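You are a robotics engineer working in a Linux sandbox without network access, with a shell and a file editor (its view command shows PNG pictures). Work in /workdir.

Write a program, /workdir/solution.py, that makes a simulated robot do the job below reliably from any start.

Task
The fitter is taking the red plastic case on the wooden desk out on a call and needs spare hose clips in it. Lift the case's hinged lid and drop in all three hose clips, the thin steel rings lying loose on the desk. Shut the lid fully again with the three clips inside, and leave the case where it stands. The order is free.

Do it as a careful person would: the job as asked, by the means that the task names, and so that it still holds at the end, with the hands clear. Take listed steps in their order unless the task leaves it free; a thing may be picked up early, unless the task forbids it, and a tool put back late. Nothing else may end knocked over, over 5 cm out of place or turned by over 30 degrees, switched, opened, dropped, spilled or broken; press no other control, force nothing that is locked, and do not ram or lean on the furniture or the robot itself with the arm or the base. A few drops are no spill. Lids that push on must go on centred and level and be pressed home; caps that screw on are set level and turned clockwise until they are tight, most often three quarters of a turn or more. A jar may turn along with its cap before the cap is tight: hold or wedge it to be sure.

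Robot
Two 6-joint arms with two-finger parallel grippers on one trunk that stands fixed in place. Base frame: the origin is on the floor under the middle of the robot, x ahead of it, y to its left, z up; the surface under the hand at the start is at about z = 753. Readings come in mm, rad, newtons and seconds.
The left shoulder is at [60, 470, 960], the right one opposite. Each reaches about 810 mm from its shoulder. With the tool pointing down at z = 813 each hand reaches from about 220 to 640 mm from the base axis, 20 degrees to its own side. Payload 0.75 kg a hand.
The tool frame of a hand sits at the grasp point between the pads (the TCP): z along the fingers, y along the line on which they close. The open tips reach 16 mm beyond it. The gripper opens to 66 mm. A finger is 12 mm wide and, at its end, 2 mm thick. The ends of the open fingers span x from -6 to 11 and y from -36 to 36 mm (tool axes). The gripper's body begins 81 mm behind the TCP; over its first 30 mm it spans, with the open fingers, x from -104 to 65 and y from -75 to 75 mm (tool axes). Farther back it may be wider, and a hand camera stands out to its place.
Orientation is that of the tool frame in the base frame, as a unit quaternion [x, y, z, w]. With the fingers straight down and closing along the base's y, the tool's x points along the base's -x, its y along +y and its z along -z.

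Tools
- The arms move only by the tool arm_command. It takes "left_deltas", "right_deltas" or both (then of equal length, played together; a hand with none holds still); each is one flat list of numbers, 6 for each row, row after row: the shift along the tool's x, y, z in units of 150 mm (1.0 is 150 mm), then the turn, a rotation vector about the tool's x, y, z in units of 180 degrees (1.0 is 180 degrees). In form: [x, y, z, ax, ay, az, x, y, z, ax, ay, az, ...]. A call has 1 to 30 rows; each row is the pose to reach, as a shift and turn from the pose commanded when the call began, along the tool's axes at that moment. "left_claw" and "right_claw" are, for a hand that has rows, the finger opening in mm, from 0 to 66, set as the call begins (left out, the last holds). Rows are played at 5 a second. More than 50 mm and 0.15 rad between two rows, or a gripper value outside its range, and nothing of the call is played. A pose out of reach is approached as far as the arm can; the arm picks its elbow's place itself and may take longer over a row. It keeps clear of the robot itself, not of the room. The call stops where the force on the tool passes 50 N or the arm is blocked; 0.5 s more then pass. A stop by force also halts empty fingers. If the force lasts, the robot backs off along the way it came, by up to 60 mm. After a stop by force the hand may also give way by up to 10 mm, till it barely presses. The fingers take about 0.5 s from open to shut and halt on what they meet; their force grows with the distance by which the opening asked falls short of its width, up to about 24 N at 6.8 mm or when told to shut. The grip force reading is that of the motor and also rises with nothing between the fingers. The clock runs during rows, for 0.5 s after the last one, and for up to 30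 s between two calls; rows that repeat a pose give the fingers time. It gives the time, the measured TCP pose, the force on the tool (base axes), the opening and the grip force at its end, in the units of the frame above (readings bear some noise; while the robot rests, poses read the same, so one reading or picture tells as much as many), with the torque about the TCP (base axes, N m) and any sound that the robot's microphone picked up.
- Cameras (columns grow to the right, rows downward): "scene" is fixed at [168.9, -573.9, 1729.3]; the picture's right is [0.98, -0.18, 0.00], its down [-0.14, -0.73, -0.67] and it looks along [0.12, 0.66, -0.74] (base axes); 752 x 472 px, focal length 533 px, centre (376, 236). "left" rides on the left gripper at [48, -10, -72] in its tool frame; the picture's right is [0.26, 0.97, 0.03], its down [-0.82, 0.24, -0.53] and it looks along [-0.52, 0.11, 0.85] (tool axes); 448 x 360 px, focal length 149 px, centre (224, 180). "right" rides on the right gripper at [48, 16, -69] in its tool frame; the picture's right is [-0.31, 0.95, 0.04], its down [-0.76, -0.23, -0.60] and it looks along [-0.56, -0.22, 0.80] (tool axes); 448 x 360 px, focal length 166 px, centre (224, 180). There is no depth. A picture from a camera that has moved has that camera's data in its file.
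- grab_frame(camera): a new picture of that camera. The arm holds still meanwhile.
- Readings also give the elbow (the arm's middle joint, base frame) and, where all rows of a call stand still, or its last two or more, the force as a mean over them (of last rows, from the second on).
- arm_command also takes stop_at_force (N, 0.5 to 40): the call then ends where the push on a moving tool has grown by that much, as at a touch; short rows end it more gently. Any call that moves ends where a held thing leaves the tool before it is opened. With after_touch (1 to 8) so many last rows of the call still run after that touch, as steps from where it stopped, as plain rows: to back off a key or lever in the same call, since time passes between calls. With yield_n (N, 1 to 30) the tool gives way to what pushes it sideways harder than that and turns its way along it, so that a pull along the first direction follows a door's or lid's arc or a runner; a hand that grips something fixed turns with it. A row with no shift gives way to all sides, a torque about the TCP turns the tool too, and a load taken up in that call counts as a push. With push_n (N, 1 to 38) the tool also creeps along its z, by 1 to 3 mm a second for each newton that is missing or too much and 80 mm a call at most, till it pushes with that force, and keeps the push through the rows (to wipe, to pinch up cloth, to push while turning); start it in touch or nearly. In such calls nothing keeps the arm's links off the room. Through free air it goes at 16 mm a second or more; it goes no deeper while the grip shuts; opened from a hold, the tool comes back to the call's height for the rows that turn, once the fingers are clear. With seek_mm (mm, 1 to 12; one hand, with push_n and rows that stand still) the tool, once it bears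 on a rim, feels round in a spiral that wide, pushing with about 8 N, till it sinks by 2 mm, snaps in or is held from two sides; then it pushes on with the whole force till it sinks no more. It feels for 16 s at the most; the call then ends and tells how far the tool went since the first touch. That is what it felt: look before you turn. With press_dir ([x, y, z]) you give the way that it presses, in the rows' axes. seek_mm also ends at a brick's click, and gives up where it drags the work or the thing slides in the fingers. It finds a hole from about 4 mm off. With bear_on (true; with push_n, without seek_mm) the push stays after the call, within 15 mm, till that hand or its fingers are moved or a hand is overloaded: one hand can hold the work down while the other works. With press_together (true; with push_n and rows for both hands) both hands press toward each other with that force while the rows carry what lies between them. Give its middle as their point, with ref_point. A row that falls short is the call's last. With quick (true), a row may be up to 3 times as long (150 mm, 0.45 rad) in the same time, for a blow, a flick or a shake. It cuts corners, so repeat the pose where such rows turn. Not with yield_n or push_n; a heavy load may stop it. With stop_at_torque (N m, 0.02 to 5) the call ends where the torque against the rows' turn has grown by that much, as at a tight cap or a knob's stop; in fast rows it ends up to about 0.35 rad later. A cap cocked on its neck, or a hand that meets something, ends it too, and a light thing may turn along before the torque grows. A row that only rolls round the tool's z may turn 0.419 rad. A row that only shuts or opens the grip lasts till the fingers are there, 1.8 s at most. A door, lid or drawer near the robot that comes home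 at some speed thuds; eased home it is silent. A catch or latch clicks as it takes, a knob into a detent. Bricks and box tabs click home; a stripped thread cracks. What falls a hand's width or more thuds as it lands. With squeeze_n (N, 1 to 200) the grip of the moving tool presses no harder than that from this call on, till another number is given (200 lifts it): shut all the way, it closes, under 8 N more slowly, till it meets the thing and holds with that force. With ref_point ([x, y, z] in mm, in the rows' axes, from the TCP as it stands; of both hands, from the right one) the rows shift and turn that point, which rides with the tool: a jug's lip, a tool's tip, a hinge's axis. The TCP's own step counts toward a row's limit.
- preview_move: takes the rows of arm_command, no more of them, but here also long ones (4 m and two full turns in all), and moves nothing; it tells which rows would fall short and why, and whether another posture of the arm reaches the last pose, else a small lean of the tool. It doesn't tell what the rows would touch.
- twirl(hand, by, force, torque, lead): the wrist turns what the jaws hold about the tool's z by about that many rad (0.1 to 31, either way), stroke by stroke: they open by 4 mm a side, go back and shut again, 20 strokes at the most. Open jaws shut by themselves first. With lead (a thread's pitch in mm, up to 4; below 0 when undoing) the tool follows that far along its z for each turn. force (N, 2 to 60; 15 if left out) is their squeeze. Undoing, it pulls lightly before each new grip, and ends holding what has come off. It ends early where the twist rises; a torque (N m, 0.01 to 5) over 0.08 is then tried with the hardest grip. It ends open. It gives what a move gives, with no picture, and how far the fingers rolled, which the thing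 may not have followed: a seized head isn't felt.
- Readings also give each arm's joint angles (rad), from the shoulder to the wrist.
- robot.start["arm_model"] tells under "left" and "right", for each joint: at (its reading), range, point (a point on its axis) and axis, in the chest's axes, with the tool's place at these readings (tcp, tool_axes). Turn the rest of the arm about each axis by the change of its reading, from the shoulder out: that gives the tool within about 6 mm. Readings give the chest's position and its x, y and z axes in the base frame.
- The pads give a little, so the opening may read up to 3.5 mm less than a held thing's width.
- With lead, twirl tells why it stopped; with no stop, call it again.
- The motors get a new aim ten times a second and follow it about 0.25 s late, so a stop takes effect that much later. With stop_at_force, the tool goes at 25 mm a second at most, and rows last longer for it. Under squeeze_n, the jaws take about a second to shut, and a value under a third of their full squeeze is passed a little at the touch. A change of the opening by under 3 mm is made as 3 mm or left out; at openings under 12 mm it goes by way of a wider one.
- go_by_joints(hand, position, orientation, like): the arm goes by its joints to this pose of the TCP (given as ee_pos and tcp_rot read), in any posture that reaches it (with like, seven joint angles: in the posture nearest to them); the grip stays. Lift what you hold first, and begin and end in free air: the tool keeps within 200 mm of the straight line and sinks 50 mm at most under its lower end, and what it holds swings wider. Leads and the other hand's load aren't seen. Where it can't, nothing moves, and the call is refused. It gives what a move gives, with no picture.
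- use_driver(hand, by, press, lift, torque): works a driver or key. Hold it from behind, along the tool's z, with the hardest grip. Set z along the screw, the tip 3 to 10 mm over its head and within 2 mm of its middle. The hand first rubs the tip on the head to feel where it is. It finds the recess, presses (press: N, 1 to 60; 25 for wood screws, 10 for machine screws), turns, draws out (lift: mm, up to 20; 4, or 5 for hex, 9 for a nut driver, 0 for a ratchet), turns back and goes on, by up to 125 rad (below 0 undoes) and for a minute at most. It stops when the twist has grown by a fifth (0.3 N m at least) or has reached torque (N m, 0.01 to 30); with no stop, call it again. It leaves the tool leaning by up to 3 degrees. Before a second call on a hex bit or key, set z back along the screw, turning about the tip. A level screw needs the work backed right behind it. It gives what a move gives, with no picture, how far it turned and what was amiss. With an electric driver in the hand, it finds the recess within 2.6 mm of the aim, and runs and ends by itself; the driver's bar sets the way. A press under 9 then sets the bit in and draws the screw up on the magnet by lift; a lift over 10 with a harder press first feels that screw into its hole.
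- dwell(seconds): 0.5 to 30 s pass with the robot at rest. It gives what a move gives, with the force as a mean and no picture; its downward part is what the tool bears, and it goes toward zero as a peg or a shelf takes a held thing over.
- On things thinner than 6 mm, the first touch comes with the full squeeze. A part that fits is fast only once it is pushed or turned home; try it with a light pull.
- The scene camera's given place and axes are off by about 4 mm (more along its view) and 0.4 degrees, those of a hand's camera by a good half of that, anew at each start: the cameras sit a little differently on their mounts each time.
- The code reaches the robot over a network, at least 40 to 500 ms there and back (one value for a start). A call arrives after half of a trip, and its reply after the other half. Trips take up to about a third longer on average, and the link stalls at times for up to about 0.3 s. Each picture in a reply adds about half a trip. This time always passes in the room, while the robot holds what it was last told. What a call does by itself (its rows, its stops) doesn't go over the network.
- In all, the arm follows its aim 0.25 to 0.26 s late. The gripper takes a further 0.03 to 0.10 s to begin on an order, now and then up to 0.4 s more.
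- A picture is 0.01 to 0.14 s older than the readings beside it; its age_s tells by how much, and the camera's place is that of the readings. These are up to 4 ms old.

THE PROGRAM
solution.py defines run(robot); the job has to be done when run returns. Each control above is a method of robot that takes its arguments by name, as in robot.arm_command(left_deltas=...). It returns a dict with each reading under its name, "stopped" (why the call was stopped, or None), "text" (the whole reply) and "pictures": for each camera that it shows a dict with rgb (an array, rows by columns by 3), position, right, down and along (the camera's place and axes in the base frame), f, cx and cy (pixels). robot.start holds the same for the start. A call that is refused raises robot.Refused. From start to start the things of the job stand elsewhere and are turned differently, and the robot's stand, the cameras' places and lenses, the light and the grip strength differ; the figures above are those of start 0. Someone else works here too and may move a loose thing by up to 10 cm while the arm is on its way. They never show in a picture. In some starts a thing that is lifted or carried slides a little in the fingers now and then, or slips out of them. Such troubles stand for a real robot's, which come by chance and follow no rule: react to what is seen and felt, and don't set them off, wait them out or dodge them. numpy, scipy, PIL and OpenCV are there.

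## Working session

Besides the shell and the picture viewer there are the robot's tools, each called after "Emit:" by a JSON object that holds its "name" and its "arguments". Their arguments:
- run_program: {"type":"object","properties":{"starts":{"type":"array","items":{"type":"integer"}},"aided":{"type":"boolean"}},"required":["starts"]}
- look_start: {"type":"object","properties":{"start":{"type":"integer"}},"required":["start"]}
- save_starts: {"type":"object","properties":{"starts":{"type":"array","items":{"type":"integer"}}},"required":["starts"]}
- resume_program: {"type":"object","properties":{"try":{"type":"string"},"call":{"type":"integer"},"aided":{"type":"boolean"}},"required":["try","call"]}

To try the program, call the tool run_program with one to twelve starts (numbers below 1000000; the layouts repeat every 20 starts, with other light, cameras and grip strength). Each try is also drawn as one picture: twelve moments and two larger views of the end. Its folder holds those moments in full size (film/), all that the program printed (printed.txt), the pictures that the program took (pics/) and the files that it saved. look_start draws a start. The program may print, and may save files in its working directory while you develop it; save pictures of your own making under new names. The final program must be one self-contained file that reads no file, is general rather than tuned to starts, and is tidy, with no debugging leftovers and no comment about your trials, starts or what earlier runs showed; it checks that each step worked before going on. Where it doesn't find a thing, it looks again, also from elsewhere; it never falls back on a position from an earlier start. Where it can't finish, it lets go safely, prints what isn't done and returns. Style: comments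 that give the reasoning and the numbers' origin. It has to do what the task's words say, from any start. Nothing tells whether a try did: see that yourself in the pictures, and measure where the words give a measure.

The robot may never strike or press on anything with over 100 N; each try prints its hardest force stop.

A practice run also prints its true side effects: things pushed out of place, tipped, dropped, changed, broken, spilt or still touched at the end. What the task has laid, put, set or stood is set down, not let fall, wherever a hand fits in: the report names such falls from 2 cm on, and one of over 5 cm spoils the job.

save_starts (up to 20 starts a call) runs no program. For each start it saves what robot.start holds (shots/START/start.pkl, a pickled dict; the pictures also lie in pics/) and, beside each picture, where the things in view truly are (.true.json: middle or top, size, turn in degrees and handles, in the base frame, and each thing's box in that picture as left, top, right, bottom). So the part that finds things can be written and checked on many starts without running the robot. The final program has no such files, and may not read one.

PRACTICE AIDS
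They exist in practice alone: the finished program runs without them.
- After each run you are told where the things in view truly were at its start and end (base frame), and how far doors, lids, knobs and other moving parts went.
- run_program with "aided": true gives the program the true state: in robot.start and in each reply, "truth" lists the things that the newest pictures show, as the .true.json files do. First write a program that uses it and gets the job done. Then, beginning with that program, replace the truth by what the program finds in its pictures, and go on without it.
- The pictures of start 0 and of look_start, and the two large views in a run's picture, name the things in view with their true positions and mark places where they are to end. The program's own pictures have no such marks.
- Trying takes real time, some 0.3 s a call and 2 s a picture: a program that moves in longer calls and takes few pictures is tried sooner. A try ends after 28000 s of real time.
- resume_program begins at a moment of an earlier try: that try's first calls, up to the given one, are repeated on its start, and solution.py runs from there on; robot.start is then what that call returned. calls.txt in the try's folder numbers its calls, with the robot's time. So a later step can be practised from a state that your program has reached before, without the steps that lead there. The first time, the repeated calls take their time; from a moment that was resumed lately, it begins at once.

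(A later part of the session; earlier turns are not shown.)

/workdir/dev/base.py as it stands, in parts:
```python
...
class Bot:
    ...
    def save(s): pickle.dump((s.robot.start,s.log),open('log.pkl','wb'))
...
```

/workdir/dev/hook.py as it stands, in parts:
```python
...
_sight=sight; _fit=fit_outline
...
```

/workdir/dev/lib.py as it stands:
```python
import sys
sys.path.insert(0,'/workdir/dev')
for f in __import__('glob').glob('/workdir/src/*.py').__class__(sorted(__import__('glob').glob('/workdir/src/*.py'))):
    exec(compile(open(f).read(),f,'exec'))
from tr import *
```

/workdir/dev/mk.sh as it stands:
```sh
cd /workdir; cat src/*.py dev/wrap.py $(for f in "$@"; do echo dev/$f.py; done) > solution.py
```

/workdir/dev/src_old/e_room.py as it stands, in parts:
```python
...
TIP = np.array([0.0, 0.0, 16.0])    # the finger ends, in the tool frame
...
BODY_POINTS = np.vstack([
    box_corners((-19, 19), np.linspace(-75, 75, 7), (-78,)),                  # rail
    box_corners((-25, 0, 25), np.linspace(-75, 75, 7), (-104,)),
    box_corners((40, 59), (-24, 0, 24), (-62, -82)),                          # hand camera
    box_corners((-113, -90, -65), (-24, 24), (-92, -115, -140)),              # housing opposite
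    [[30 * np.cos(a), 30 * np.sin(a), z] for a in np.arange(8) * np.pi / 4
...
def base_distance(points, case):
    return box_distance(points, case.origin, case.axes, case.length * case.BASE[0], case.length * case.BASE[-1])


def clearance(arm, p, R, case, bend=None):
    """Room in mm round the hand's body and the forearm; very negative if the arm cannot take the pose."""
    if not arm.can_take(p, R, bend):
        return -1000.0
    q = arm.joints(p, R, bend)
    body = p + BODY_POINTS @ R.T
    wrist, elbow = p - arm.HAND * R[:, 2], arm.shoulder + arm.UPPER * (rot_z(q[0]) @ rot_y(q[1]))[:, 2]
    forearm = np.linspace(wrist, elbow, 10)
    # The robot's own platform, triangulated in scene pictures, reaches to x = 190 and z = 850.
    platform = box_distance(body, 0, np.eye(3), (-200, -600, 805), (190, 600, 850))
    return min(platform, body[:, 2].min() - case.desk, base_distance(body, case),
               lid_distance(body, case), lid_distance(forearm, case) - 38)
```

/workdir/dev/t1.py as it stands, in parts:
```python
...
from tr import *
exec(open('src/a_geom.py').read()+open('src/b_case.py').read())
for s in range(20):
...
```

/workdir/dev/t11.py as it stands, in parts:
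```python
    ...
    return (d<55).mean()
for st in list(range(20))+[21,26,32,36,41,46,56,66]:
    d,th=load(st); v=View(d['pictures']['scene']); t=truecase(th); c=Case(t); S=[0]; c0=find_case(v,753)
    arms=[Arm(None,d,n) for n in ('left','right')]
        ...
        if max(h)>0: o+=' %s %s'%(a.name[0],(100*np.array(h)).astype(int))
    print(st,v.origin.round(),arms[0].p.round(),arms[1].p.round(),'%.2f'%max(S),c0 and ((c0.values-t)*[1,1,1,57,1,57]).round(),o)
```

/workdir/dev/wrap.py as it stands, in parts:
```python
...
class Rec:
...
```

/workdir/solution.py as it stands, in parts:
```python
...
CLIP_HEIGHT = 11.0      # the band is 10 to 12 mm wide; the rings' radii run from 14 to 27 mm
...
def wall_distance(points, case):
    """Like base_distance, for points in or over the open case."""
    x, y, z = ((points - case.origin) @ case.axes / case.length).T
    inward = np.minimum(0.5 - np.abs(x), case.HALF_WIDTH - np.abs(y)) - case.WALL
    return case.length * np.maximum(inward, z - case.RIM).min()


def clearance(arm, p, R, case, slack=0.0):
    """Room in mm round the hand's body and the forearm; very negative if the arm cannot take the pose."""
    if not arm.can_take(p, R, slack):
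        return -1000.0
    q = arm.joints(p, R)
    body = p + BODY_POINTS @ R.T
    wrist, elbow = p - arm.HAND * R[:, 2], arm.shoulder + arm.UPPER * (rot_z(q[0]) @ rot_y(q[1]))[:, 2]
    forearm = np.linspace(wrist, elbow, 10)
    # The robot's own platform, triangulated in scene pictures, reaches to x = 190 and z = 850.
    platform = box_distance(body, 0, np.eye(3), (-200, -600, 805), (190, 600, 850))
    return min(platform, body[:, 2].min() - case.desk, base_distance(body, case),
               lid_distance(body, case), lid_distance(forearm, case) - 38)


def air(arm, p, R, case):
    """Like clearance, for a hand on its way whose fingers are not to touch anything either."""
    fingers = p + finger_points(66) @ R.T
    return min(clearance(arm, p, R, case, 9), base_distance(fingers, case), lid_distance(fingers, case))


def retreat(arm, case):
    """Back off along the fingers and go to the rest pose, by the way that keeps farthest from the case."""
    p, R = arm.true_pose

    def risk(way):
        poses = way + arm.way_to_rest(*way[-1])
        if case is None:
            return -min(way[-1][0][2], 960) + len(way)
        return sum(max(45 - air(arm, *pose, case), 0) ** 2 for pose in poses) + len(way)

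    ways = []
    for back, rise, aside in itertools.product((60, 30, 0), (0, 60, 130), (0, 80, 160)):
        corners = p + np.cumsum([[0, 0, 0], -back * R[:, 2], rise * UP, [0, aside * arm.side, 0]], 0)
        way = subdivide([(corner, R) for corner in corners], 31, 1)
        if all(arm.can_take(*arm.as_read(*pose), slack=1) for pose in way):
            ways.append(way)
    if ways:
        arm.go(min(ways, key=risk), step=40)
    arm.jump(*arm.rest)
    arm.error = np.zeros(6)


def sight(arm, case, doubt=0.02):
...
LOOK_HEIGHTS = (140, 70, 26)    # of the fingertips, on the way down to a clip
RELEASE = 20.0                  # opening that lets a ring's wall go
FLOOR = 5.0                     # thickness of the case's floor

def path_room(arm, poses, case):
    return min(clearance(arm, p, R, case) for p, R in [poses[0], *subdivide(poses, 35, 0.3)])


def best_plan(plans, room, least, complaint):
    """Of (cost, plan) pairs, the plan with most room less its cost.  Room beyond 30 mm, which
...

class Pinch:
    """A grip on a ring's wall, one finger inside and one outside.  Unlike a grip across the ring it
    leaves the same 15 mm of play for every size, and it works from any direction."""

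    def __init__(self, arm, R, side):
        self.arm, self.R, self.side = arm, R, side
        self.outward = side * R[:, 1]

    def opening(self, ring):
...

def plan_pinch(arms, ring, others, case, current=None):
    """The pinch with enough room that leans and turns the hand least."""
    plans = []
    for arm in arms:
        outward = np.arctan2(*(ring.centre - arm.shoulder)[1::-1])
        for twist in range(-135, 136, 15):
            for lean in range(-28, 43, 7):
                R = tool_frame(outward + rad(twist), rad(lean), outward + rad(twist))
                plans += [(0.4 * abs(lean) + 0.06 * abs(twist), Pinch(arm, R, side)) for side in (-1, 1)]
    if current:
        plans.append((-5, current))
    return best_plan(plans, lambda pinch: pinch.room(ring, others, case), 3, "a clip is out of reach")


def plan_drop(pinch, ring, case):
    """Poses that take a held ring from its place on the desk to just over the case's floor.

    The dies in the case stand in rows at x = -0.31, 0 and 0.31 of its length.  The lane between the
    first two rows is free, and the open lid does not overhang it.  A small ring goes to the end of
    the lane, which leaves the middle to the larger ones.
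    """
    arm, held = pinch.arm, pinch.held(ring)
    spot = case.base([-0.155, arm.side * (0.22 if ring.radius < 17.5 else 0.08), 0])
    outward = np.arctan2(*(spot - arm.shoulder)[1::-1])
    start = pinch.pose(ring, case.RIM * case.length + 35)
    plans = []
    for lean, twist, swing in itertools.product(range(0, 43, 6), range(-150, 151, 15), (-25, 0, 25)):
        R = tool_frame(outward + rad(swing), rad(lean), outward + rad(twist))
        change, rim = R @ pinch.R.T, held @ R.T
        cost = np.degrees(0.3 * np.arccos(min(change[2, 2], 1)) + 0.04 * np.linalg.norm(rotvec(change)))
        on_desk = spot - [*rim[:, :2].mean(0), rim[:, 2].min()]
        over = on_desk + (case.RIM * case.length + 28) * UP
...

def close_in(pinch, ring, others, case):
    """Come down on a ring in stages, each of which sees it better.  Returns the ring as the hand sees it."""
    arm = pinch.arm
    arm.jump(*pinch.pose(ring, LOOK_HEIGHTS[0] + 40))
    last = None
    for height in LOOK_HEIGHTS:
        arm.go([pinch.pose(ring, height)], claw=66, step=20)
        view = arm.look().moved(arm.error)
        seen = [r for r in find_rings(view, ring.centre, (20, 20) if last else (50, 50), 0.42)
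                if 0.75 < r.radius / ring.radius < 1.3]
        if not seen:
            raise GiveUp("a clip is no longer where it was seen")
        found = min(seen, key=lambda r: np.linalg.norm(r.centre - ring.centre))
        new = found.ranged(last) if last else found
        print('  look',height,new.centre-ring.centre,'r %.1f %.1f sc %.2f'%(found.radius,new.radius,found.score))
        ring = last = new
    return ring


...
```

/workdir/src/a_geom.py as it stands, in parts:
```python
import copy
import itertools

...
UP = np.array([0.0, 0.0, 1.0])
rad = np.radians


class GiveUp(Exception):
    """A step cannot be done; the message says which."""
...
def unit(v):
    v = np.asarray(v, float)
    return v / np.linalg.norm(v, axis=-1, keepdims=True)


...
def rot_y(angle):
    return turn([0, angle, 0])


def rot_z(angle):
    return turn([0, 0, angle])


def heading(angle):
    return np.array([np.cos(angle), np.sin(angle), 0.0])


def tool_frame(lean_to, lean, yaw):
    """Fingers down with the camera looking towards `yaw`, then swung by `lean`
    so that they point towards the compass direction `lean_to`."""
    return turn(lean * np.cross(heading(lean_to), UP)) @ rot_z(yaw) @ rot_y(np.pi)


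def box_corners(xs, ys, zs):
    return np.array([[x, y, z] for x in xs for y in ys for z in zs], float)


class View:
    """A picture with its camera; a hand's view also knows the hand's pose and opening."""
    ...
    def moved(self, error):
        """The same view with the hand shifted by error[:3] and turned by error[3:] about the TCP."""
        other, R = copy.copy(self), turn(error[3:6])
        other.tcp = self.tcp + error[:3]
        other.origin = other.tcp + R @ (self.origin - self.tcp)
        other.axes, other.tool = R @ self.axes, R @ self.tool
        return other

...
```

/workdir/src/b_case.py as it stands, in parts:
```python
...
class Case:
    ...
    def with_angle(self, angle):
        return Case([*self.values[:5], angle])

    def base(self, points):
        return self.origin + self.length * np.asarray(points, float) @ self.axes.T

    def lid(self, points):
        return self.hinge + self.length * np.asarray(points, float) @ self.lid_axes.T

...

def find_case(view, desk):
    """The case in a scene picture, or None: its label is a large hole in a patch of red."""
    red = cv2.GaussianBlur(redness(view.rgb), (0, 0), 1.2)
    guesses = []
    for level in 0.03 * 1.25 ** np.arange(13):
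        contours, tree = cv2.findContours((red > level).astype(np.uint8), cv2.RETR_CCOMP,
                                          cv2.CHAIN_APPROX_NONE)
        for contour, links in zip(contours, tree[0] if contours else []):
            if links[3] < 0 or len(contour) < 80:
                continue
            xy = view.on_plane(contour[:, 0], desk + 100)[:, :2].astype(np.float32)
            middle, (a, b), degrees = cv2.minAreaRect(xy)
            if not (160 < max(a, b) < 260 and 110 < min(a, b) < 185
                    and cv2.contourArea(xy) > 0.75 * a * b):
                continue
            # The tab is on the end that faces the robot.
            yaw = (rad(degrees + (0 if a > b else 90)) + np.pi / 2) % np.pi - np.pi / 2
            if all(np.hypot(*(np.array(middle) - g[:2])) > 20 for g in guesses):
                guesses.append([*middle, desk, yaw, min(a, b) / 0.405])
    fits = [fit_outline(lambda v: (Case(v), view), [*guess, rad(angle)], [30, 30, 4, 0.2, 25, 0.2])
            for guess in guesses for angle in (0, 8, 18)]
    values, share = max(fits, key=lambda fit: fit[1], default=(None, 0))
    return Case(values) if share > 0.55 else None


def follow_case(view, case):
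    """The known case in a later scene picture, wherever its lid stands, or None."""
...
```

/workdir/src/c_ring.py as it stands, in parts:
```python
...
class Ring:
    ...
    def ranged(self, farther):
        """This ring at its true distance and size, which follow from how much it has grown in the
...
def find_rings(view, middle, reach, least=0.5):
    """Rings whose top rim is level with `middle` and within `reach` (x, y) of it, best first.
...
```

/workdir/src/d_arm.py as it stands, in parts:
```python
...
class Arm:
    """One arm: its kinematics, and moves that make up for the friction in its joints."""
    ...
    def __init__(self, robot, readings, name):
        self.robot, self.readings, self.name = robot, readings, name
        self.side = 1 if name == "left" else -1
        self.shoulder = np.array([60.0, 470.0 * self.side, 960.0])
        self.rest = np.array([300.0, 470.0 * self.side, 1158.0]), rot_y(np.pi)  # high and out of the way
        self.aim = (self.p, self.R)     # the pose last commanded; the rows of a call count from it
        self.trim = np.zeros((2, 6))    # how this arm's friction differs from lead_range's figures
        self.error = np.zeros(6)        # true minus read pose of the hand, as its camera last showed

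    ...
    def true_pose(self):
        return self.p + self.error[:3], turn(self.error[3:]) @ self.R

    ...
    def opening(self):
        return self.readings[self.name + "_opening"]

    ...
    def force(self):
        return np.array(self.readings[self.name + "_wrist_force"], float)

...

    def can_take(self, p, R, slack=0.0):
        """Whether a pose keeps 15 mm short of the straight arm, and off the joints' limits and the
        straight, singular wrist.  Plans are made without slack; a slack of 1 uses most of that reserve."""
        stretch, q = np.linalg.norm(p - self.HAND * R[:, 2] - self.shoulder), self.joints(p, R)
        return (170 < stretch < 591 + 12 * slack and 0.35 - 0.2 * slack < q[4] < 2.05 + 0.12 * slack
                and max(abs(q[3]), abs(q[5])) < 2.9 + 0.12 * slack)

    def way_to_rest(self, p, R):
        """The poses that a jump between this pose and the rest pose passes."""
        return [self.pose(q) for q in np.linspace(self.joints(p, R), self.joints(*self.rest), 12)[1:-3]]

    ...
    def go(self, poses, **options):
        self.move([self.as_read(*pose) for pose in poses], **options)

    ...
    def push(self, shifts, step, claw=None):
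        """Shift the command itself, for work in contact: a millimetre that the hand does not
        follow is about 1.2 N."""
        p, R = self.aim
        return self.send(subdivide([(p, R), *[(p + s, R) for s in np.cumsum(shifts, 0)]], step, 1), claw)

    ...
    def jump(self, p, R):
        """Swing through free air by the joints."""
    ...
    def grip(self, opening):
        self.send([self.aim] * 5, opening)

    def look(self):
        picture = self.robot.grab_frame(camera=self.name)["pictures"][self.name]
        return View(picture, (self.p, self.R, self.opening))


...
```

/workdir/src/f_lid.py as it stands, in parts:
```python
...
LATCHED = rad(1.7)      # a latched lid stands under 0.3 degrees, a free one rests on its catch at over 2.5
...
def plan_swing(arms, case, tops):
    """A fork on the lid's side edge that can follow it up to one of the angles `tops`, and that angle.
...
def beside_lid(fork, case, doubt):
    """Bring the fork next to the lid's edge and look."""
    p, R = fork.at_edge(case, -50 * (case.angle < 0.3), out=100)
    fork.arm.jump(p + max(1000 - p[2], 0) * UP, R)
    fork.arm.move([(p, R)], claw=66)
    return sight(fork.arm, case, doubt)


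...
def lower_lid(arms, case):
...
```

Emit:
{"name": "save_starts", "arguments": {"starts": [100,101,102,103,104,105,106,107,108,109,110,111,112,113,114,115,116,117,118,119]}}

```text
shots/100: start.pkl, pics/000_scene.true.json, pics/000_right.true.json, pics/000_left.true.json
shots/101: start.pkl, pics/000_scene.true.json, pics/000_right.true.json, pics/000_left.true.json
shots/102: start.pkl, pics/000_scene.true.json, pics/000_right.true.json, pics/000_left.true.json
shots/103: start.pkl, pics/000_scene.true.json, pics/000_right.true.json, pics/000_left.true.json
shots/104: start.pkl, pics/000_scene.true.json, pics/000_right.true.json, pics/000_left.true.json
shots/105: start.pkl, pics/000_scene.true.json, pics/000_right.true.json, pics/000_left.true.json
shots/106: start.pkl, pics/000_scene.true.json, pics/000_right.true.json, pics/000_left.true.json
shots/107: start.pkl, pics/000_scene.true.json, pics/000_right.true.json, pics/000_left.true.json
shots/108: start.pkl, pics/000_scene.true.json, pics/000_right.true.json, pics/000_left.true.json
shots/109: start.pkl, pics/000_scene.true.json, pics/000_right.true.json, pics/000_left.true.json
shots/110: start.pkl, pics/000_scene.true.json, pics/000_right.true.json, pics/000_left.true.json
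shots/111: start.pkl, pics/000_scene.true.json, pics/000_right.true.json, pics/000_left.true.json
shots/112: start.pkl, pics/000_scene.true.json, pics/000_right.true.json, pics/000_left.true.json
shots/113: start.pkl, pics/000_scene.true.json, pics/000_right.true.json, pics/000_left.true.json
shots/114: start.pkl, pics/000_scene.true.json, pics/000_right.true.json, pics/000_left.true.json
shots/115: start.pkl, pics/000_scene.true.json, pics/000_right.true.json, pics/000_left.true.json
shots/116: start.pkl, pics/000_scene.true.json, pics/000_right.true.json, pics/000_left.true.json
shots/117: start.pkl, pics/000_scene.true.json, pics/000_right.true.json, pics/000_left.true.json
shots/118: start.pkl, pics/000_scene.true.json, pics/000_right.true.json, pics/000_left.true.json
shots/119: start.pkl, pics/000_scene.true.json, pics/000_right.true.json, pics/000_left.true.json
```

Emit:
{"name": "save_starts", "arguments": {"starts": [120,121,122,123,124,125,126,127,128,129,130,131,132,133,134,135,136,137,138,139]}}

```text
shots/120: start.pkl, pics/000_scene.true.json, pics/000_right.true.json, pics/000_left.true.json
shots/121: start.pkl, pics/000_scene.true.json, pics/000_right.true.json, pics/000_left.true.json
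shots/122: start.pkl, pics/000_scene.true.json, pics/000_right.true.json, pics/000_left.true.json
shots/123: start.pkl, pics/000_scene.true.json, pics/000_right.true.json, pics/000_left.true.json
shots/124: start.pkl, pics/000_scene.true.json, pics/000_right.true.json, pics/000_left.true.json
shots/125: start.pkl, pics/000_scene.true.json, pics/000_right.true.json, pics/000_left.true.json
shots/126: start.pkl, pics/000_scene.true.json, pics/000_right.true.json, pics/000_left.true.json
shots/127: start.pkl, pics/000_scene.true.json, pics/000_right.true.json, pics/000_left.true.json
shots/128: start.pkl, pics/000_scene.true.json, pics/000_right.true.json, pics/000_left.true.json
shots/129: start.pkl, pics/000_scene.true.json, pics/000_right.true.json, pics/000_left.true.json
shots/130: start.pkl, pics/000_scene.true.json, pics/000_right.true.json, pics/000_left.true.json
shots/131: start.pkl, pics/000_scene.true.json, pics/000_right.true.json, pics/000_left.true.json
shots/132: start.pkl, pics/000_scene.true.json, pics/000_right.true.json, pics/000_left.true.json
shots/133: start.pkl, pics/000_scene.true.json, pics/000_right.true.json, pics/000_left.true.json
shots/134: start.pkl, pics/000_scene.true.json, pics/000_right.true.json, pics/000_left.true.json
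shots/135: start.pkl, pics/000_scene.true.json, pics/000_right.true.json, pics/000_left.true.json
shots/136: start.pkl, pics/000_scene.true.json, pics/000_right.true.json, pics/000_left.true.json
shots/137: start.pkl, pics/000_scene.true.json, pics/000_right.true.json, pics/000_left.true.json
shots/138: start.pkl, pics/000_scene.true.json, pics/000_right.true.json, pics/000_left.true.json
shots/139: start.pkl, pics/000_scene.true.json, pics/000_right.true.json, pics/000_left.true.json
```

Emit:
{"name": "save_starts", "arguments": {"starts": [140,141,142,143,144,145,146,147,148,149,150,151,152,153,154,155,156,157,158,159]}}

```text
shots/140: start.pkl, pics/000_scene.true.json, pics/000_right.true.json, pics/000_left.true.json
shots/141: start.pkl, pics/000_scene.true.json, pics/000_right.true.json, pics/000_left.true.json
shots/142: start.pkl, pics/000_scene.true.json, pics/000_right.true.json, pics/000_left.true.json
shots/143: start.pkl, pics/000_scene.true.json, pics/000_right.true.json, pics/000_left.true.json
shots/144: start.pkl, pics/000_scene.true.json, pics/000_right.true.json, pics/000_left.true.json
shots/145: start.pkl, pics/000_scene.true.json, pics/000_right.true.json, pics/000_left.true.json
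shots/146: start.pkl, pics/000_scene.true.json, pics/000_right.true.json, pics/000_left.true.json
shots/147: start.pkl, pics/000_scene.true.json, pics/000_right.true.json, pics/000_left.true.json
shots/148: start.pkl, pics/000_scene.true.json, pics/000_right.true.json, pics/000_left.true.json
shots/149: start.pkl, pics/000_scene.true.json, pics/000_right.true.json, pics/000_left.true.json
shots/150: start.pkl, pics/000_scene.true.json, pics/000_right.true.json, pics/000_left.true.json
shots/151: start.pkl, pics/000_scene.true.json, pics/000_right.true.json, pics/000_left.true.json
shots/152: start.pkl, pics/000_scene.true.json, pics/000_right.true.json, pics/000_left.true.json
shots/153: start.pkl, pics/000_scene.true.json, pics/000_right.true.json, pics/000_left.true.json
shots/154: start.pkl, pics/000_scene.true.json, pics/000_right.true.json, pics/000_left.true.json
shots/155: start.pkl, pics/000_scene.true.json, pics/000_right.true.json, pics/000_left.true.json
shots/156: start.pkl, pics/000_scene.true.json, pics/000_right.true.json, pics/000_left.true.json
shots/157: start.pkl, pics/000_scene.true.json, pics/000_right.true.json, pics/000_left.true.json
shots/158: start.pkl, pics/000_scene.true.json, pics/000_right.true.json, pics/000_left.true.json
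shots/159: start.pkl, pics/000_scene.true.json, pics/000_right.true.json, pics/000_left.true.json
```

```bash
cd /workdir; sed -i 's/^for st in list(range(20))+\[21,26,32,36,41,46,56,66\]:/for st in range(100,160):/; s/^cands=.*/cands=[(0,240,1158),(0,260,1000),(25,240,1158),(25,260,1000),(25,400,1000),(25,480,1000),(45,400,1000)]/; s/find_case(v,753)/find_case(v,750)/; s/arms\[0\].p.round(),arms\[1\].p.round()/arms[0].p[1].round(),arms[1].p[1].round()/' dev/t11.py; python3 dev/t11.py
```

```text
[(0, 240, 1158), (0, 260, 1000), (25, 240, 1158), (25, 260, 1000), (25, 400, 1000), (25, 480, 1000), (45, 400, 1000)]
100 [-217.  783. 1870.] 470.0 -470.0 0.27 None  l [55 30 30  8  3  0  0]
101 [ 523. -758. 1497.] 470.0 -216.0 1.00 [-3. -6.  3.  0. -4. -0.]  r [0 1 0 0 0 0 0]
102 [ 340.  669. 1685.] 470.0 -214.0 0.98 [-0. -1.  6.  0. -2. -0.]  l [11  0  0  0  0  0  0]
103 [  91.  679. 1510.] 135.0 -470.0 1.00 [-1.  6. -6.  0. -3.  0.]  l [ 96  73 100  11  20   0   1]
104 [ 641. -737. 1566.] 131.0 -470.0 0.98 [  3. -10.   6.  -0.  -4.  -0.] 
105 [ 732. -732. 1533.] 140.0 -470.0 1.00 [  2. -12.   9.  -0.  -5.  -0.] 
106 [ 718.  622. 1601.] 470.0 -470.0 0.99 [-7. -1.  1. -0. -1. -0.] 
107 [ 838.  577. 1588.] 470.0 -470.0 1.00 [ 5. 10. -0.  0. -4.  1.] 
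108 [  63.  693. 2048.] 469.0 -470.0 1.00 [-9. -1. -1.  0. -2.  0.] 
109 [ 755.  686. 1594.] 470.0 -470.0 0.95 [17. 12.  5. -0. -8.  0.] 
110 [ 574. -720. 1584.] 470.0 -469.0 0.95 [-8. -6.  0. -0. -4. -0.] 
111 [ 731. -611. 1445.] 470.0 -180.0 0.90 [-6.  0. -3. -0. -0.  0.] 
112 [ 200.  596. 1594.] 122.0 -122.0 1.00 [-6. -7. -1. -1. -2. -0.]  l [83  0  0  0  0  0  0]
113 [ 822. -679. 1517.] 186.0 -470.0 1.00 [-11.   1.  -1.   0.  -3.   0.] 
114 [1001.  410. 1566.] 470.0 -470.0 0.99 [ 4.  3.  3.  0. -4.  1.] 
115 [ 131.  608. 1710.] 470.0 -130.0 0.00 None  l [35  0  0  0  0  0  0]
116 [ 573. -906. 1995.] 471.0 -470.0 0.98 [ 1. 11. -9. -0.  3. -1.] 
117 [ 708.  635. 1647.] 470.0 -470.0 0.99 [ 5. -2. -6. -0.  2. -0.] 
118 [   7.  640. 1592.] 470.0 -136.0 0.00 None  l [76  3 11  0  0  0  0]
119 [ 818.  468. 1717.] 470.0 -184.0 0.82 [-6.  0. -1.  0. -2.  0.] 
120 [-112.  492. 1666.] 470.0 -470.0 1.00 [-2. -8. -3. -0. -1. -0.] 
121 [ 398. -873. 1452.] 470.0 -469.0 0.99 [-1.  0.  3.  1.  1. -0.]  r [ 0 28 13  0 36 48  0]
122 [  423. -1001.  1802.] 470.0 -164.0 0.95 [  5. -10.   7.  -0.  -3.  -1.]  r [28 13  5  0  0  0  0]
123 [ -70.  631. 1549.] 470.0 -470.0 0.00 None  l [83 40 63 21  1  0  0]
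124 [ 328. -831. 1759.] 132.0 -100.0 1.00 [-8.  4.  6. -0. -1.  0.]  r [25  0  0  0  0  0  0]
125 [ 599. -789. 1512.] 142.0 -470.0 0.96 [  5. -11.   9.  -1.  -8.   0.] 
126 [ 885. -657. 1968.] 470.0 -470.0 1.00 [  4. -21.   1.   0.  -3.   0.] 
127 [ 764.  550. 1664.] 470.0 -471.0 0.99 [ 1. -2. -0. -0.  0.  0.] 
128 [ 879.  481. 1629.] 470.0 -142.0 0.99 [-12.  -5.  -1.   0.  -0.   1.] 
129 [ 592.  773. 1563.] 470.0 -470.0 0.99 [-2. -4.  5.  0. -3.  0.]  l [0 1 0 0 0 0 0]
130 [  65. -478. 1755.] 470.0 -470.0 0.97 [-4.  8.  0. -0.  1.  0.] 
131 [ 484. -728. 1498.] 119.0 -138.0 0.99 [ 4.  4. -3.  1.  3. -0.]  r [1 1 0 0 0 0 0]
132 [ 176.  629. 1496.] 134.0 -470.0 1.00 [-11.  -1.  -1.  -0.  -6.  -0.]  l [100  36  88   0   0   0   0]
133 [ 802. -702. 1506.] 216.0 -470.0 1.00 [ 6. -5. -0. -0. -3.  0.] 
134 [-190. -444. 1643.] 470.0 -470.0 0.98 [ -4. -12.   3.   0.  -6.  -0.] 
135 [  11.  759. 1998.] 470.0 -471.0 0.88 [  7. -15.  -4.  -0.   0.  -0.]  l [28  0  0  0  0  0  0]
136 [ 855. -737. 1565.] 471.0 -470.0 0.98 [ 2.  4. -9.  0.  0.  0.] 
137 [ 958.  143. 1766.] 470.0 -470.0 1.00 [-2.  4. -6. -0. -2.  1.] 
138 [   2.  642. 1586.] 470.0 -142.0 0.00 None  l [76  6 16  0  0  0  0]
139 [  22. -857. 1816.] 470.0 -136.0 0.99 [19. -0. -1.  0. -0. -0.]  r [91  8 25  0  0  0  0]
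140 [  30. -563. 1684.] 470.0 -470.0 0.96 [-11.  -4.  -3.  -0.  -4.   0.] 
141 [  689. -1098.  1708.] 470.0 -470.0 1.00 [  4. -18.   3.   1.  -4.  -0.] 
142 [ 318.  834. 1994.] 470.0 -470.0 0.97 [-0.  7.  6.  0. -4. -0.]  l [5 0 0 0 0 0 0]
143 [  26.  469. 1750.] 470.0 -470.0 0.99 [ 0.  9. -6.  0. -0. -0.] 
144 [  518. -1019.  1814.] 124.0 -470.0 0.98 [ 3.  0.  7.  0. -3. -0.] 
145 [ 761. -902. 1881.] 200.0 -470.0 1.00 [ 3.  3.  9. -0. -2. -0.] 
146 [ 330.  550. 1769.] 470.0 -470.0 0.99 [ 5.  3.  1.  0. -3. -1.] 
147 [ 853.  633. 1514.] 470.0 -470.0 1.00 [-3.  4. -0. -0. -3.  0.] 
148 [ 836.  712. 1439.] 470.0 -128.0 0.99 [12.  9. -1. -0. -5.  0.] 
149 [ 230.  747. 1604.] 188.0 -470.0 1.00 [ 9.  2.  5.  0. -1. -1.]  l [90 40 63  0  1  0  0]
150 [ 452. -724. 1606.] 470.0 -469.0 0.96 [ -8. -12.   0.  -0.  -6.   0.]  r [11  0  0  0  0  0  0]
151 [ 454. -652. 1600.] 125.0 -119.0 1.00 [ 5. -6. -3. -0. -0. -0.]  r [5 0 0 0 0 0 0]
152 [ -17. -564. 1671.] 146.0 -470.0 0.99 [ 0.  1. -1.  0. -2. -0.] 
153 [ 882. -374. 1725.] 181.0 -470.0 1.00 [  3. -13.  -1.   0.  -4.   0.] 
154 [ 870. -447. 1670.] 470.0 -470.0 0.96 [-5. -0.  3.  0. -5.  0.] 
155 [ 177.  594. 1632.] 132.0 -470.0 0.99 [ 5. -6. -4. -0. -0. -0.]  l [60  0  0  0  0  0  0]
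156 [ 645. -811. 2065.] 471.0 -470.0 1.00 [-4. 15. -9. -0.  2. -1.] 
157 [1004. -290. 1687.] 470.0 -470.0 0.99 [-8. 11. -6.  0.  1.  1.] 
158 [ 145. -952. 1779.] 470.0 -137.0 0.98 [  7.  26. -10.   0.   4.   0.]  r [86 20 50  0  0  0  0]
159 [ 958.  285. 1557.] 114.0 -126.0 1.00 [ 4.  7. -1. -0. -4.  0.] 
```

```bash
cd /workdir; python3 - <<'E'
s=open('src/e_room.py').read()
s=s.replace('''        if case is None:
            return -min(way[-1][0][2], 960) + len(way)
''','')
g=open('src/g_clip.py').read()
a=g.index('def path_room'); b=g.index('class Pinch')
s=s.replace('def retreat(',g[a:b]+'''def choose_rest(arm, eye):
    """A pose high over the arm's own side of the desk in which it hides the least of the desk's
    middle from the scene camera at `eye`."""
    sight_lines = unit(box_corners(np.linspace(300, 720, 8), np.linspace(-160, 240, 8), (DESK, DESK + 90)) - eye)

    def hidden(pose):
        p, R = pose
        joints = [arm.shoulder, *arm.elbow_and_wrist(p, R), p + R @ [-80, 0, -115], p]
        links = np.linspace(joints[:-1], joints[1:], 8).reshape(-1, 1, 3) - eye
        # The links are up to 55 mm thick from their axes; a few per cent hidden do no harm.
        return max((np.linalg.norm(np.cross(links, sight_lines), axis=-1).min(0) < 55).mean(), 0.03)

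    poses = [(arm.shoulder + out * heading(arm.side * rad(waist)) + up * UP, tool_frame(0, 0, arm.side * rad(waist)))
             for waist, out, up in ((0, 240, 200), (0, 260, 40), (25, 260, 40), (25, 400, 40), (45, 400, 40))]
    return min(poses, key=hidden)


def retreat(''')
s=s.replace('''    q = arm.joints(p, R)
    body = p + BODY_POINTS @ R.T
    wrist, elbow = p - arm.HAND * R[:, 2], arm.shoulder + arm.UPPER * (rot_z(q[0]) @ rot_y(q[1]))[:, 2]
    forearm = np.linspace(wrist, elbow, 10)
''','''    body = p + BODY_POINTS @ R.T
    forearm = np.linspace(*arm.elbow_and_wrist(p, R), 10)
''')
open('src/e_room.py','w').write(s)
g=g[:a]+g[b:]
g=g.replace("np.arctan2(*(ring.centre - arm.shoulder)[1::-1])","arm.bearing(ring.centre)").replace("np.arctan2(*(spot - arm.shoulder)[1::-1])","arm.bearing(spot)")
a=g.index('def plan_pinch'); b=g.index('def plan_drop')
g=g[:a]+'''def plan_pinch(arms, ring, others, case, misses):
    """The pinch with enough room that leans and turns the hand least; after a miss, another one."""
    plans = []
    for arm, twist, lean, side in itertools.product(arms, range(-135, 136, 15), range(-28, 43, 7), (-1, 1)):
        yaw = arm.bearing(ring.centre) + rad(twist)
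        cost = 0.4 * abs(lean) + 0.06 * abs(twist - (0, 60, -60)[misses % 3])
        plans.append((cost, Pinch(arm, tool_frame(yaw, rad(lean), yaw), side)))
    return best_plan(plans, lambda pinch: pinch.room(ring, others, case), 3, "a clip is out of reach")


'''+g[b:]
g=g[:g.index('def close_in')]+'''def look_again(pinch, ring, height, reach):
    """The same ring as the hand's camera sees it from this height."""
    arm = pinch.arm
    arm.go([pinch.pose(ring, height)], claw=66, step=20)
    seen = [r for r in find_rings(arm.look(), ring.centre, (reach, reach), 0.42) if 0.8 < r.radius / ring.radius < 1.25]
    if not seen:
        raise GiveUp("a clip is no longer where it was seen")
    return min(seen, key=lambda r: np.linalg.norm(r.centre - ring.centre))


def close_in(arms, ring, others, case, misses):
    """Come down on a ring in stages.  Returns the pinch, and the ring where the hand's own camera
    puts it, so that the error of the hand's readings cancels out."""
    for _ in range(2):
        pinch, expected = plan_pinch(arms, ring, others, case, misses), ring.centre
        pinch.arm.jump(*pinch.pose(ring, LOOK_HEIGHTS[0] + 30))
        ring = look_again(pinch, ring, LOOK_HEIGHTS[0], 55)
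        if np.linalg.norm(ring.centre - expected) < 25 or pinch.room(ring, others, case) > 15:
            break
        pinch.arm.jump(*pinch.arm.rest)     # it has been moved to where this pinch does not fit
    else:
        raise GiveUp("a clip does not stay where it was seen")
    first = ring
    for height in LOOK_HEIGHTS[1:]:
        ring = look_again(pinch, ring, height, 16).ranged(first)
    return pinch, ring


def check_hold(arm):
    """Empty jaws shut to 0 mm, on a clip's curved wall to about 3, on its screw to about 10."""
    if not 1.0 < arm.opening < 16:
        raise GiveUp("the fingers have lost the clip")


def pick_up(pinch, ring):
    arm = pinch.arm
    arm.grip(pinch.opening(ring))
    arm.go([pinch.pose(ring, 2)], step=6)
    arm.push([6 * pinch.R[:, 2]], 3)    # the range is good to 3 mm; the rest is a light touch on the desk
    arm.grip(0)
    check_hold(arm)


def put_in(arm, path, case):
    """Carry the clip low over the case's wall and let it go just above the floor."""
    lift, beside, over, down = path
    arm.go([lift, beside, over], step=20)
    for _ in range(2):
        before = arm.error
        sight(arm, case)
        if np.linalg.norm(arm.error[:2] - before[:2]) < 10:
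            break
        arm.go([over], step=10)
    arm.go([over, down], step=12)
    check_hold(arm)
    arm.grip(RELEASE)
    arm.go([over], step=15)


def rings_in_case(arm, case):
    """How many clips this hand's camera sees on the case's floor."""
    view = arm.look().moved(arm.error)
    rings = find_rings(view, case.origin + (FLOOR + CLIP_HEIGHT) * UP, (0.55 * case.length, 0.45 * case.length))
    return sum(wall_distance(ring.centre[None], case) > 0 for ring in rings)


def hover(arm, spot, case):
    """Hold the hand's camera about 25 cm from a spot, with the spot in the clear part of its picture."""
    def room(pose):
        return min(clearance(arm, *pose, case), *[air(arm, *way, case) for way in [pose, *arm.way_to_rest(*pose)]])

    outward, plans = arm.bearing(spot), []
    for lean, twist in itertools.product(range(-20, 51, 10), range(-90, 91, 30)):
        R = tool_frame(outward, rad(lean), outward + rad(twist))
        plans.append((0.3 * abs(lean) + 0.05 * abs(twist), (spot - R @ [10, 0, 185], R)))
    arm.jump(*best_plan(plans, room, 15, "no place to look from"))


def search_desk(arms, case, ignored):
    """The clips on the desk, by the scene camera or, if that shows none, by the hands' cameras."""
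    def on_desk(view, middle, reach):
        return [ring for ring in find_rings(view, middle, reach)
                if base_distance(ring.centre[None], case) > 5 and 230 < ring.centre[0] < 770 and not ignored(ring)]

    middle = np.array([500, case.origin[1], case.desk + CLIP_HEIGHT])
    rings = on_desk(scene_view(arms), middle, (270, 600))
    for aside, ahead, arm in itertools.product((230, 430), (-130, 70), arms):
        if rings:
            break
        spot = middle + [ahead, arm.side * aside, 0]
        with contextlib.suppress(GiveUp):
            hover(arm, spot, case)
            rings = on_desk(arm.look(), spot, (220, 220))
            arm.jump(*arm.rest)
    return rings


def stow_clips(arms, case):
    """Move clips from the desk into the open case till there are three.  Returns the case and their number."""
    stowed, missed = 0, []

    def misses(ring):
        return sum(np.linalg.norm(ring.centre - place) < 30 for place in missed)

    while stowed < 3 and len(missed) < 12:
        rings = search_desk(arms, case, lambda ring: misses(ring) >= 3)
        if not rings:
            break
        try:
            pinch, ring = close_in(arms, rings[0], rings[1:], case, misses(rings[0]))
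            path = plan_drop(pinch, ring, case)
            pick_up(pinch, ring)
            put_in(pinch.arm, path, case)
            stowed += 1
            print('seen inside', rings_in_case(pinch.arm, case), 'of', stowed)
            retreat(pinch.arm, case)
        except GiveUp as trouble:
            print(f"{trouble}; looking again")
            missed.append(rings[0].centre)
            case = start_over(arms, case)
    # A clip that slipped out of the fingers may have fallen into the case.
    for arm in arms:
        if stowed < 3:
            with contextlib.suppress(GiveUp):
                hover(arm, case.base([-0.2, 0, 0]), case)
                stowed = max(stowed, rings_in_case(arm, case))
                retreat(arm, case)
    return case, stowed


'''
open('src/g_clip.py','w').write(g)

s=open('src/d_arm.py').read()
s=s.replace('''    def can_take''','''    def elbow_and_wrist(self, p, R):
        q = self.joints(p, R)
        return self.shoulder + self.UPPER * (rot_z(q[0]) @ rot_y(q[1]))[:, 2], p - self.HAND * R[:, 2]

    def bearing(self, point):
        return np.arctan2(point[1] - self.shoulder[1], point[0] - self.shoulder[0])

    def can_take''')
s=s.replace("        self.rest = np.array([300.0, 470.0 * self.side, 1158.0]), rot_y(np.pi)  # high and out of the way\n","        self.rest = (self.p, self.R)    # where it waits, out of the way\n")
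open('src/d_arm.py','w').write(s)

s=open('src/a_geom.py').read()
s=s.replace("rad = np.radians\n","DESK = 750.0    # the desk's height to within a centimetre; the pictures tell the rest\nrad = np.radians\n").replace("import copy\n","import contextlib\nimport copy\n")
open('src/a_geom.py','w').write(s)
s=open('src/b_case.py').read()
s=s.replace("def find_case(view, desk):","def find_case(view):").replace("desk + 100","DESK + 100").replace("[*middle, desk, yaw","[*middle, DESK, yaw")
open('src/b_case.py','w').write(s)

s=open('src/e_room.py').read()
s=s.replace('''    arm.jump(*arm.rest)
    arm.error''','''    arm.jump(*arm.rest)
    if arm.opening < 60:
        arm.grip(66)
    arm.error''')
s+='''def scene_view(arms):
    return View(arms[0].robot.grab_frame(camera="scene")["pictures"]["scene"])


def start_over(arms, case):
    """Let go, take the hands away, and see how the case and its lid stand now."""
    for arm in arms:
        if np.linalg.norm(arm.p - arm.rest[0]) > 30:
            with contextlib.suppress(GiveUp):
                arm.grip(66 if arm.opening > 16 else 22)
            retreat(arm, case)
    return follow_case(scene_view(arms), case) or case


'''
open('src/e_room.py','w').write(s)

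s=open('src/f_lid.py').read()
s+='''def press_lid(arms, case):
    """Press the lid's front down with the shut fingertips till the catch clicks."""
    def pose(arm, R, angle, above=0.0):
        return case.with_angle(angle).lid([-0.88, arm.side * 0.1, case.LID_TOP]) - R @ TIP + above * UP, R

    def room(plan):
        # The command goes up to 50 mm into the lid, and has to be within reach there, too.
        p, R = pose(*plan, 0, -50)
        reach = plan[0].can_take(p + 15 * heading(plan[0].bearing(p)), R)
        return path_room(plan[0], [pose(*plan, 0, 130), pose(*plan, 0)], case.with_angle(0)) if reach else -np.inf

    front = case.lid([-0.88, 0, 0])
    plans = [(lean + 0.02 * abs(twist), (arm, tool_frame(arm.bearing(front), rad(lean), arm.bearing(front) + rad(twist))))
             for arm in arms for lean in range(0, 41, 4) for twist in (0, -45, 45)]
    arm, R = best_plan(plans, room, 15, "the lid's front is out of reach")
    arm.jump(*pose(arm, R, 0, 160))
    arm.go([pose(arm, R, 0, 130)])
    sight(arm, case, 0.04)
    arm.go([pose(arm, R, rad(2.5), 10), pose(arm, R, rad(2.5))], claw=0, step=10)
    clicked = False
    for step in (16, 8, 8, 8, 6, 6):    # the catch takes up to 28 N; some 7 N of the reading are friction
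        if not clicked and arm.force[2] < 42:
            clicked = "click" in arm.push([-step * UP], 3)
            print('press',arm.force,arm.true_pose[0]-pose(arm,R,0)[0],clicked)
    arm.go([pose(arm, R, 0, 60)], step=15)
    retreat(arm, case)
    return clicked


def shut_lid(arms, case):
    if case.angle > rad(12):
        case = lower_lid(arms, case)
    clicked = press_lid(arms, case)
    edge = plan_swing(arms, case, [rad(10)])[0]
    case = beside_lid(edge, case.with_angle(0), 0.02)
    retreat(edge.arm, case)
    if case.angle > LATCHED:
        raise GiveUp("the lid has not latched")
    return case


'''
open('src/f_lid.py','w').write(s)
E
cat > src/h_job.py <<'E'
# ---------------------------------------------------------------- the job

def locate_case(arms):
    """Find the case with the scene camera or, failing that, with a hand's camera from above."""
    case = find_case(scene_view(arms))
    for arm in arms:
        if case is None:
            inward = -arm.side * np.pi / 2
            arm.jump(np.array([430.0, 30 + 150.0 * arm.side, 1100.0]), tool_frame(inward, rad(22), inward))
            case = find_case(arm.look())
            arm.jump(*arm.rest)
    return case


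def persist(step, arms, case):
    """Try a step up to three times, each time from a fresh look.  Returns the case and whether it worked."""
    for _ in range(3):
        try:
            return step(arms, case), True
        except GiveUp as trouble:
            print(f"{trouble}; looking again")
            case = start_over(arms, case)
    return case, False


def do_job(arms):
    """Returns what is left undone."""
    case = locate_case(arms)
    if case is None:
        return ["the case was not found"]
    undone = []
    case, opened = persist(open_lid, arms, case)
    if opened:
        case, stowed = stow_clips(arms, start_over(arms, case))
        if stowed < 3:
            undone.append(f"only {stowed} of the 3 clips are known to be in the case")
    else:
        undone.append("the lid could not be opened, so no clip is in the case")
    if case.angle > LATCHED and not persist(shut_lid, arms, case)[1]:
        undone.append("the lid is not shut")
    return undone


def run(robot):
    readings = dict(robot.start)
    arms = [Arm(robot, readings, name) for name in ("right", "left")]
    eye = np.array(robot.start["pictures"]["scene"]["position"], float)
    for arm in arms:
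        arm.rest = choose_rest(arm, eye)
        arm.jump(*arm.rest)
    undone = do_job(arms)
    print("Not done: " + "; ".join(undone) if undone else "The three clips are in the case and its lid is shut.")
E
cat > dev/full.py <<'E'
G={}
_run=run; _sight=sight; _fit=fit_outline; _look=look_again; _so=start_over
def fit_outline(*a,**k):
    r=_fit(*a,**k); G['sh']=max(G.get('sh',0),r[1]); return r
def note(*a):
    G['f'].write(' '.join(map(str,(len(G['rb'].log),)+a))+'\n'); G['f'].flush()
def sight(arm,case,*a,**k):
    G['sh']=0; e0=arm.error
    try: c=_sight(arm,case,*a,**k)
    except GiveUp: note('sight failed %.2f'%G['sh']); raise
    finally: G['rb'].log[-1][2]['dbg']=(case.values,e0,arm.error,a)
    note(arm.name[0],'%.2f a%.1f'%(G['sh'],np.degrees(c.angle)),'err',arm.error[:3],np.degrees(arm.error[3:]),'F',np.round(arm.readings['left_wrist_force']),np.round(arm.readings['right_wrist_force']))
    return c
def look_again(pinch,ring,h,reach):
    r=_look(pinch,ring,h,reach); note('ring',h,r.centre,r.centre-ring.centre,'r%.1f/%.1f sc%.2f'%(r.radius,ring.radius,r.score)); return r
def start_over(arms,case):
    G['sh']=0; c=_so(arms,case); note('follow %.2f'%G['sh'],(c.values-case.values)*[1,1,1,57,1,57]); return c
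_send=Arm.send
def send(self,*a,**k):
    try: return _send(self,*a,**k)
    finally: G['rb'].log[-1][2]['aim']=self.aim
Arm.send=send
def run(robot):
    rb=G['rb']=Rec(robot); G['f']=open('notes.txt','w')
    try: _run(rb)
    finally: rb.save()
E
sh dev/mk.sh full; python3 -c "import solution"
```

```text
(no output)
```

Emit:
{"name": "run_program", "arguments": {"starts": [3,101,115]}}

```text
start 3: the program ran to its end; ended at 254 s after 154 calls; force stops 0; side effects: none; picture: runs/027_start3/film.png
truly, at the start (base frame, mm): tool case lid middle [502.0, 48.0, 854.0], turned to 8.4 degrees (shut 0.0, open 60.0); hose clip middle [445.0, -268.0, 762.0], turned -126.0 degrees; hose clip middle [541.0, 296.0, 762.0], turned -157.0 degrees; hose clip middle [603.0, -181.0, 762.0], turned -22.0 degrees
truly, at the end (base frame, mm): tool case lid middle [507.0, 41.0, 830.0], turned to -0.0 degrees (shut 0.0, open 60.0); hose clip middle [471.0, 75.0, 766.0], turned 164.0 degrees
truly, parts that move: tool case lid turns from 0 (shut) to 60 (open) degrees: 8.4 at the start, -0 to 54.2 on the way, -0 at the end; far pedestal top drawer slides from 0 (shut) to 400 (open) mm: 20 at the start, 20 to 20 on the way, 20 at the end; middle pedestal top drawer slides from 0 (shut) to 400 (open) mm: 0 at the start, 0 to 0 on the way, 0 at the end
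the case is not where it was seen before; looking again
the case is not where it was seen before; looking again
seen inside 2 of 1
press [ 0.7 -1.2 26. ] [ 3.5 -4.3 16.9] False
press [-0.6  0.1 31. ] [ 5.  -6.4 16.1] False
press [-4.8  4.  30.7] [ 5.6 -7.1 13.2] False
   >> 145 heard: click
press [-3.8  5.1 36.2] [ 6.1 -8.4  7.5] True
Not done: only 2 of the 3 clips are known to be in the case

start 101: the program ran to its end; ended at 263 s after 137 calls; force stops 0; side effects: none; picture: runs/027_start101/film.png
truly, at the start (base frame, mm): tool case lid middle [557.0, -49.0, 827.0], turned to -0.0 degrees (shut 0.0, open 60.0); hose clip middle [356.0, -373.0, 752.0], turned -177.0 degrees; hose clip middle [426.0, 232.0, 752.0], turned -13.0 degrees; hose clip middle [519.0, -263.0, 752.0], turned -112.0 degrees
truly, at the end (base frame, mm): tool case lid middle [557.0, -49.0, 827.0], turned to -0.0 degrees (shut 0.0, open 60.0); hose clip middle [497.0, -122.0, 758.0], turned 64.0 degrees; red tool case top [558.0, -49.0, 752.0], turned -94.0 degrees; hose clip middle [504.0, -23.0, 758.0], turned -91.0 degrees; hose clip middle [492.0, -72.0, 758.0], turned 166.0 degrees
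truly, parts that move: tool case lid turns from 0 (shut) to 60 (open) degrees: -0 at the start, -0 to 53.3 on the way, -0 at the end; far pedestal top drawer slides from 0 (shut) to 400 (open) mm: 20 at the start, 20 to 20 on the way, 20 at the end
seen inside 1 of 1
seen inside 2 of 2
seen inside 2 of 3
   >> 128 heard: click
press [ 2.3  3.8 22.2] [ 1.4  0.9 10.2] True
The three clips are in the case and its lid is shut.

start 115: the program ran to its end; ended at 445 s after 295 calls; force stops 9, the hardest at 83 N; side effects: none; picture: runs/027_start115/film.png
truly, at the start (base frame, mm): tool case lid middle [502.0, 68.0, 843.0], turned to 5.5 degrees (shut 0.0, open 60.0); hose clip middle [445.0, -244.0, 758.0], turned 152.0 degrees; hose clip middle [312.0, 347.0, 758.0], turned 82.0 degrees; hose clip middle [541.0, -327.0, 758.0], turned -92.0 degrees
truly, at the end (base frame, mm): tool case lid middle [500.0, 68.0, 827.0], turned to -0.0 degrees (shut 0.0, open 60.0); supplier card middle [580.0, 517.0, 754.0], turned 49.0 degrees; far pedestal top drawer middle [410.0, 554.0, 581.0], slid to 20.0 (shut 0.0, open 400.0)
truly, parts that move: tool case lid turns from 0 (shut) to 60 (open) degrees: 5.5 at the start, -0 to 55.4 on the way, -0 at the end; far pedestal top drawer slides from 0 (shut) to 400 (open) mm: 20 at the start, 20 to 20 on the way, 20 at the end; middle pedestal top drawer slides from 0 (shut) to 400 (open) mm: 46.2 at the start, 46.2 to 46.2 on the way, 46.2 at the end
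ed one
the left arm was held up; looking again
   >> 235 stops so far: 8, the hardest at 83 N
   >> 236 stops so far: 8, the hardest at 83 N
   >> 237 stops so far: 8, the hardest at 83 N
   >> 240 stops so far: 8, the hardest at 83 N
   >> 242 stops so far: 8, the hardest at 83 N
   >> 243 stops so far: 8, the hardest at 83 N
   >> 245 stops so far: 8, the hardest at 83 N
   >> 246 stops so far: 8, the hardest at 83 N
   >> 247 stops so far: 8, the hardest at 83 N
   >> 249 stops so far: 8, the hardest at 83 N
   >> 251 stops so far: 8, the hardest at 83 N
   >> 253 stops so far: 8, the hardest at 83 N
   >> 254 stops so far: 8, the hardest at 83 N
   >> 255 stops so far: 9, the hardest at 83 N
   >> 255 stopped in row 3 (left hand): the force on the tool passed its limit at 50 N (the readings are from after the stop); the commanded pose is now the measured one
the left arm was held up; looking again
   >> 256 stops so far: 9, the hardest at 83 N
   >> 257 stops so far: 9, the hardest at 83 N
   >> 258 stops so far: 9, the hardest at 83 N
   >> 260 stops so far: 9, the hardest at 83 N
   >> 262 stops so far: 9, the hardest at 83 N
   >> 263 stops so far: 9, the hardest at 83 N
   >> 264 stops so far: 9, the hardest at 83 N
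   >> 266 stops so far: 9, the hardest at 83 N
   >> 267 stops so far: 9, the hardest at 83 N
   >> 268 stops so far: 9, the hardest at 83 N
   >> 269 stops so far: 9, the hardest at 83 N
   >> 271 stops so far: 9, the hardest at 83 N
   >> 273 stops so far: 9, the hardest at 83 N
   >> 275 stops so far: 9, the hardest at 83 N
   >> 276 stops so far: 9, the hardest at 83 N
   >> 277 stops so far: 9, the hardest at 83 N
   >> 279 stops so far: 9, the hardest at 83 N
   >> 280 stops so far: 9, the hardest at 83 N
   >> 281 stops so far: 9, the hardest at 83 N
   >> 282 stops so far: 9, the hardest at 83 N
   >> 283 stops so far: 9, the hardest at 83 N
   >> 285 stops so far: 9, the hardest at 83 N
   >> 286 heard: click
   >> 286 stops so far: 9, the hardest at 83 N
press [ 2.1 -3.3 22.7] [ 1.8 -1.   6.9] True
   >> 287 stops so far: 9, the hardest at 83 N
   >> 288 stops so far: 9, the hardest at 83 N
   >> 289 stops so far: 9, the hardest at 83 N
   >> 290 stops so far: 9, the hardest at 83 N
   >> 291 stops so far: 9, the hardest at 83 N
   >> 292 stops so far: 9, the hardest at 83 N
   >> 294 stops so far: 9, the hardest at 83 N
   >> 295 stops so far: 9, the hardest at 83 N
Not done: only 2 of the 3 clips are known to be in the case
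```

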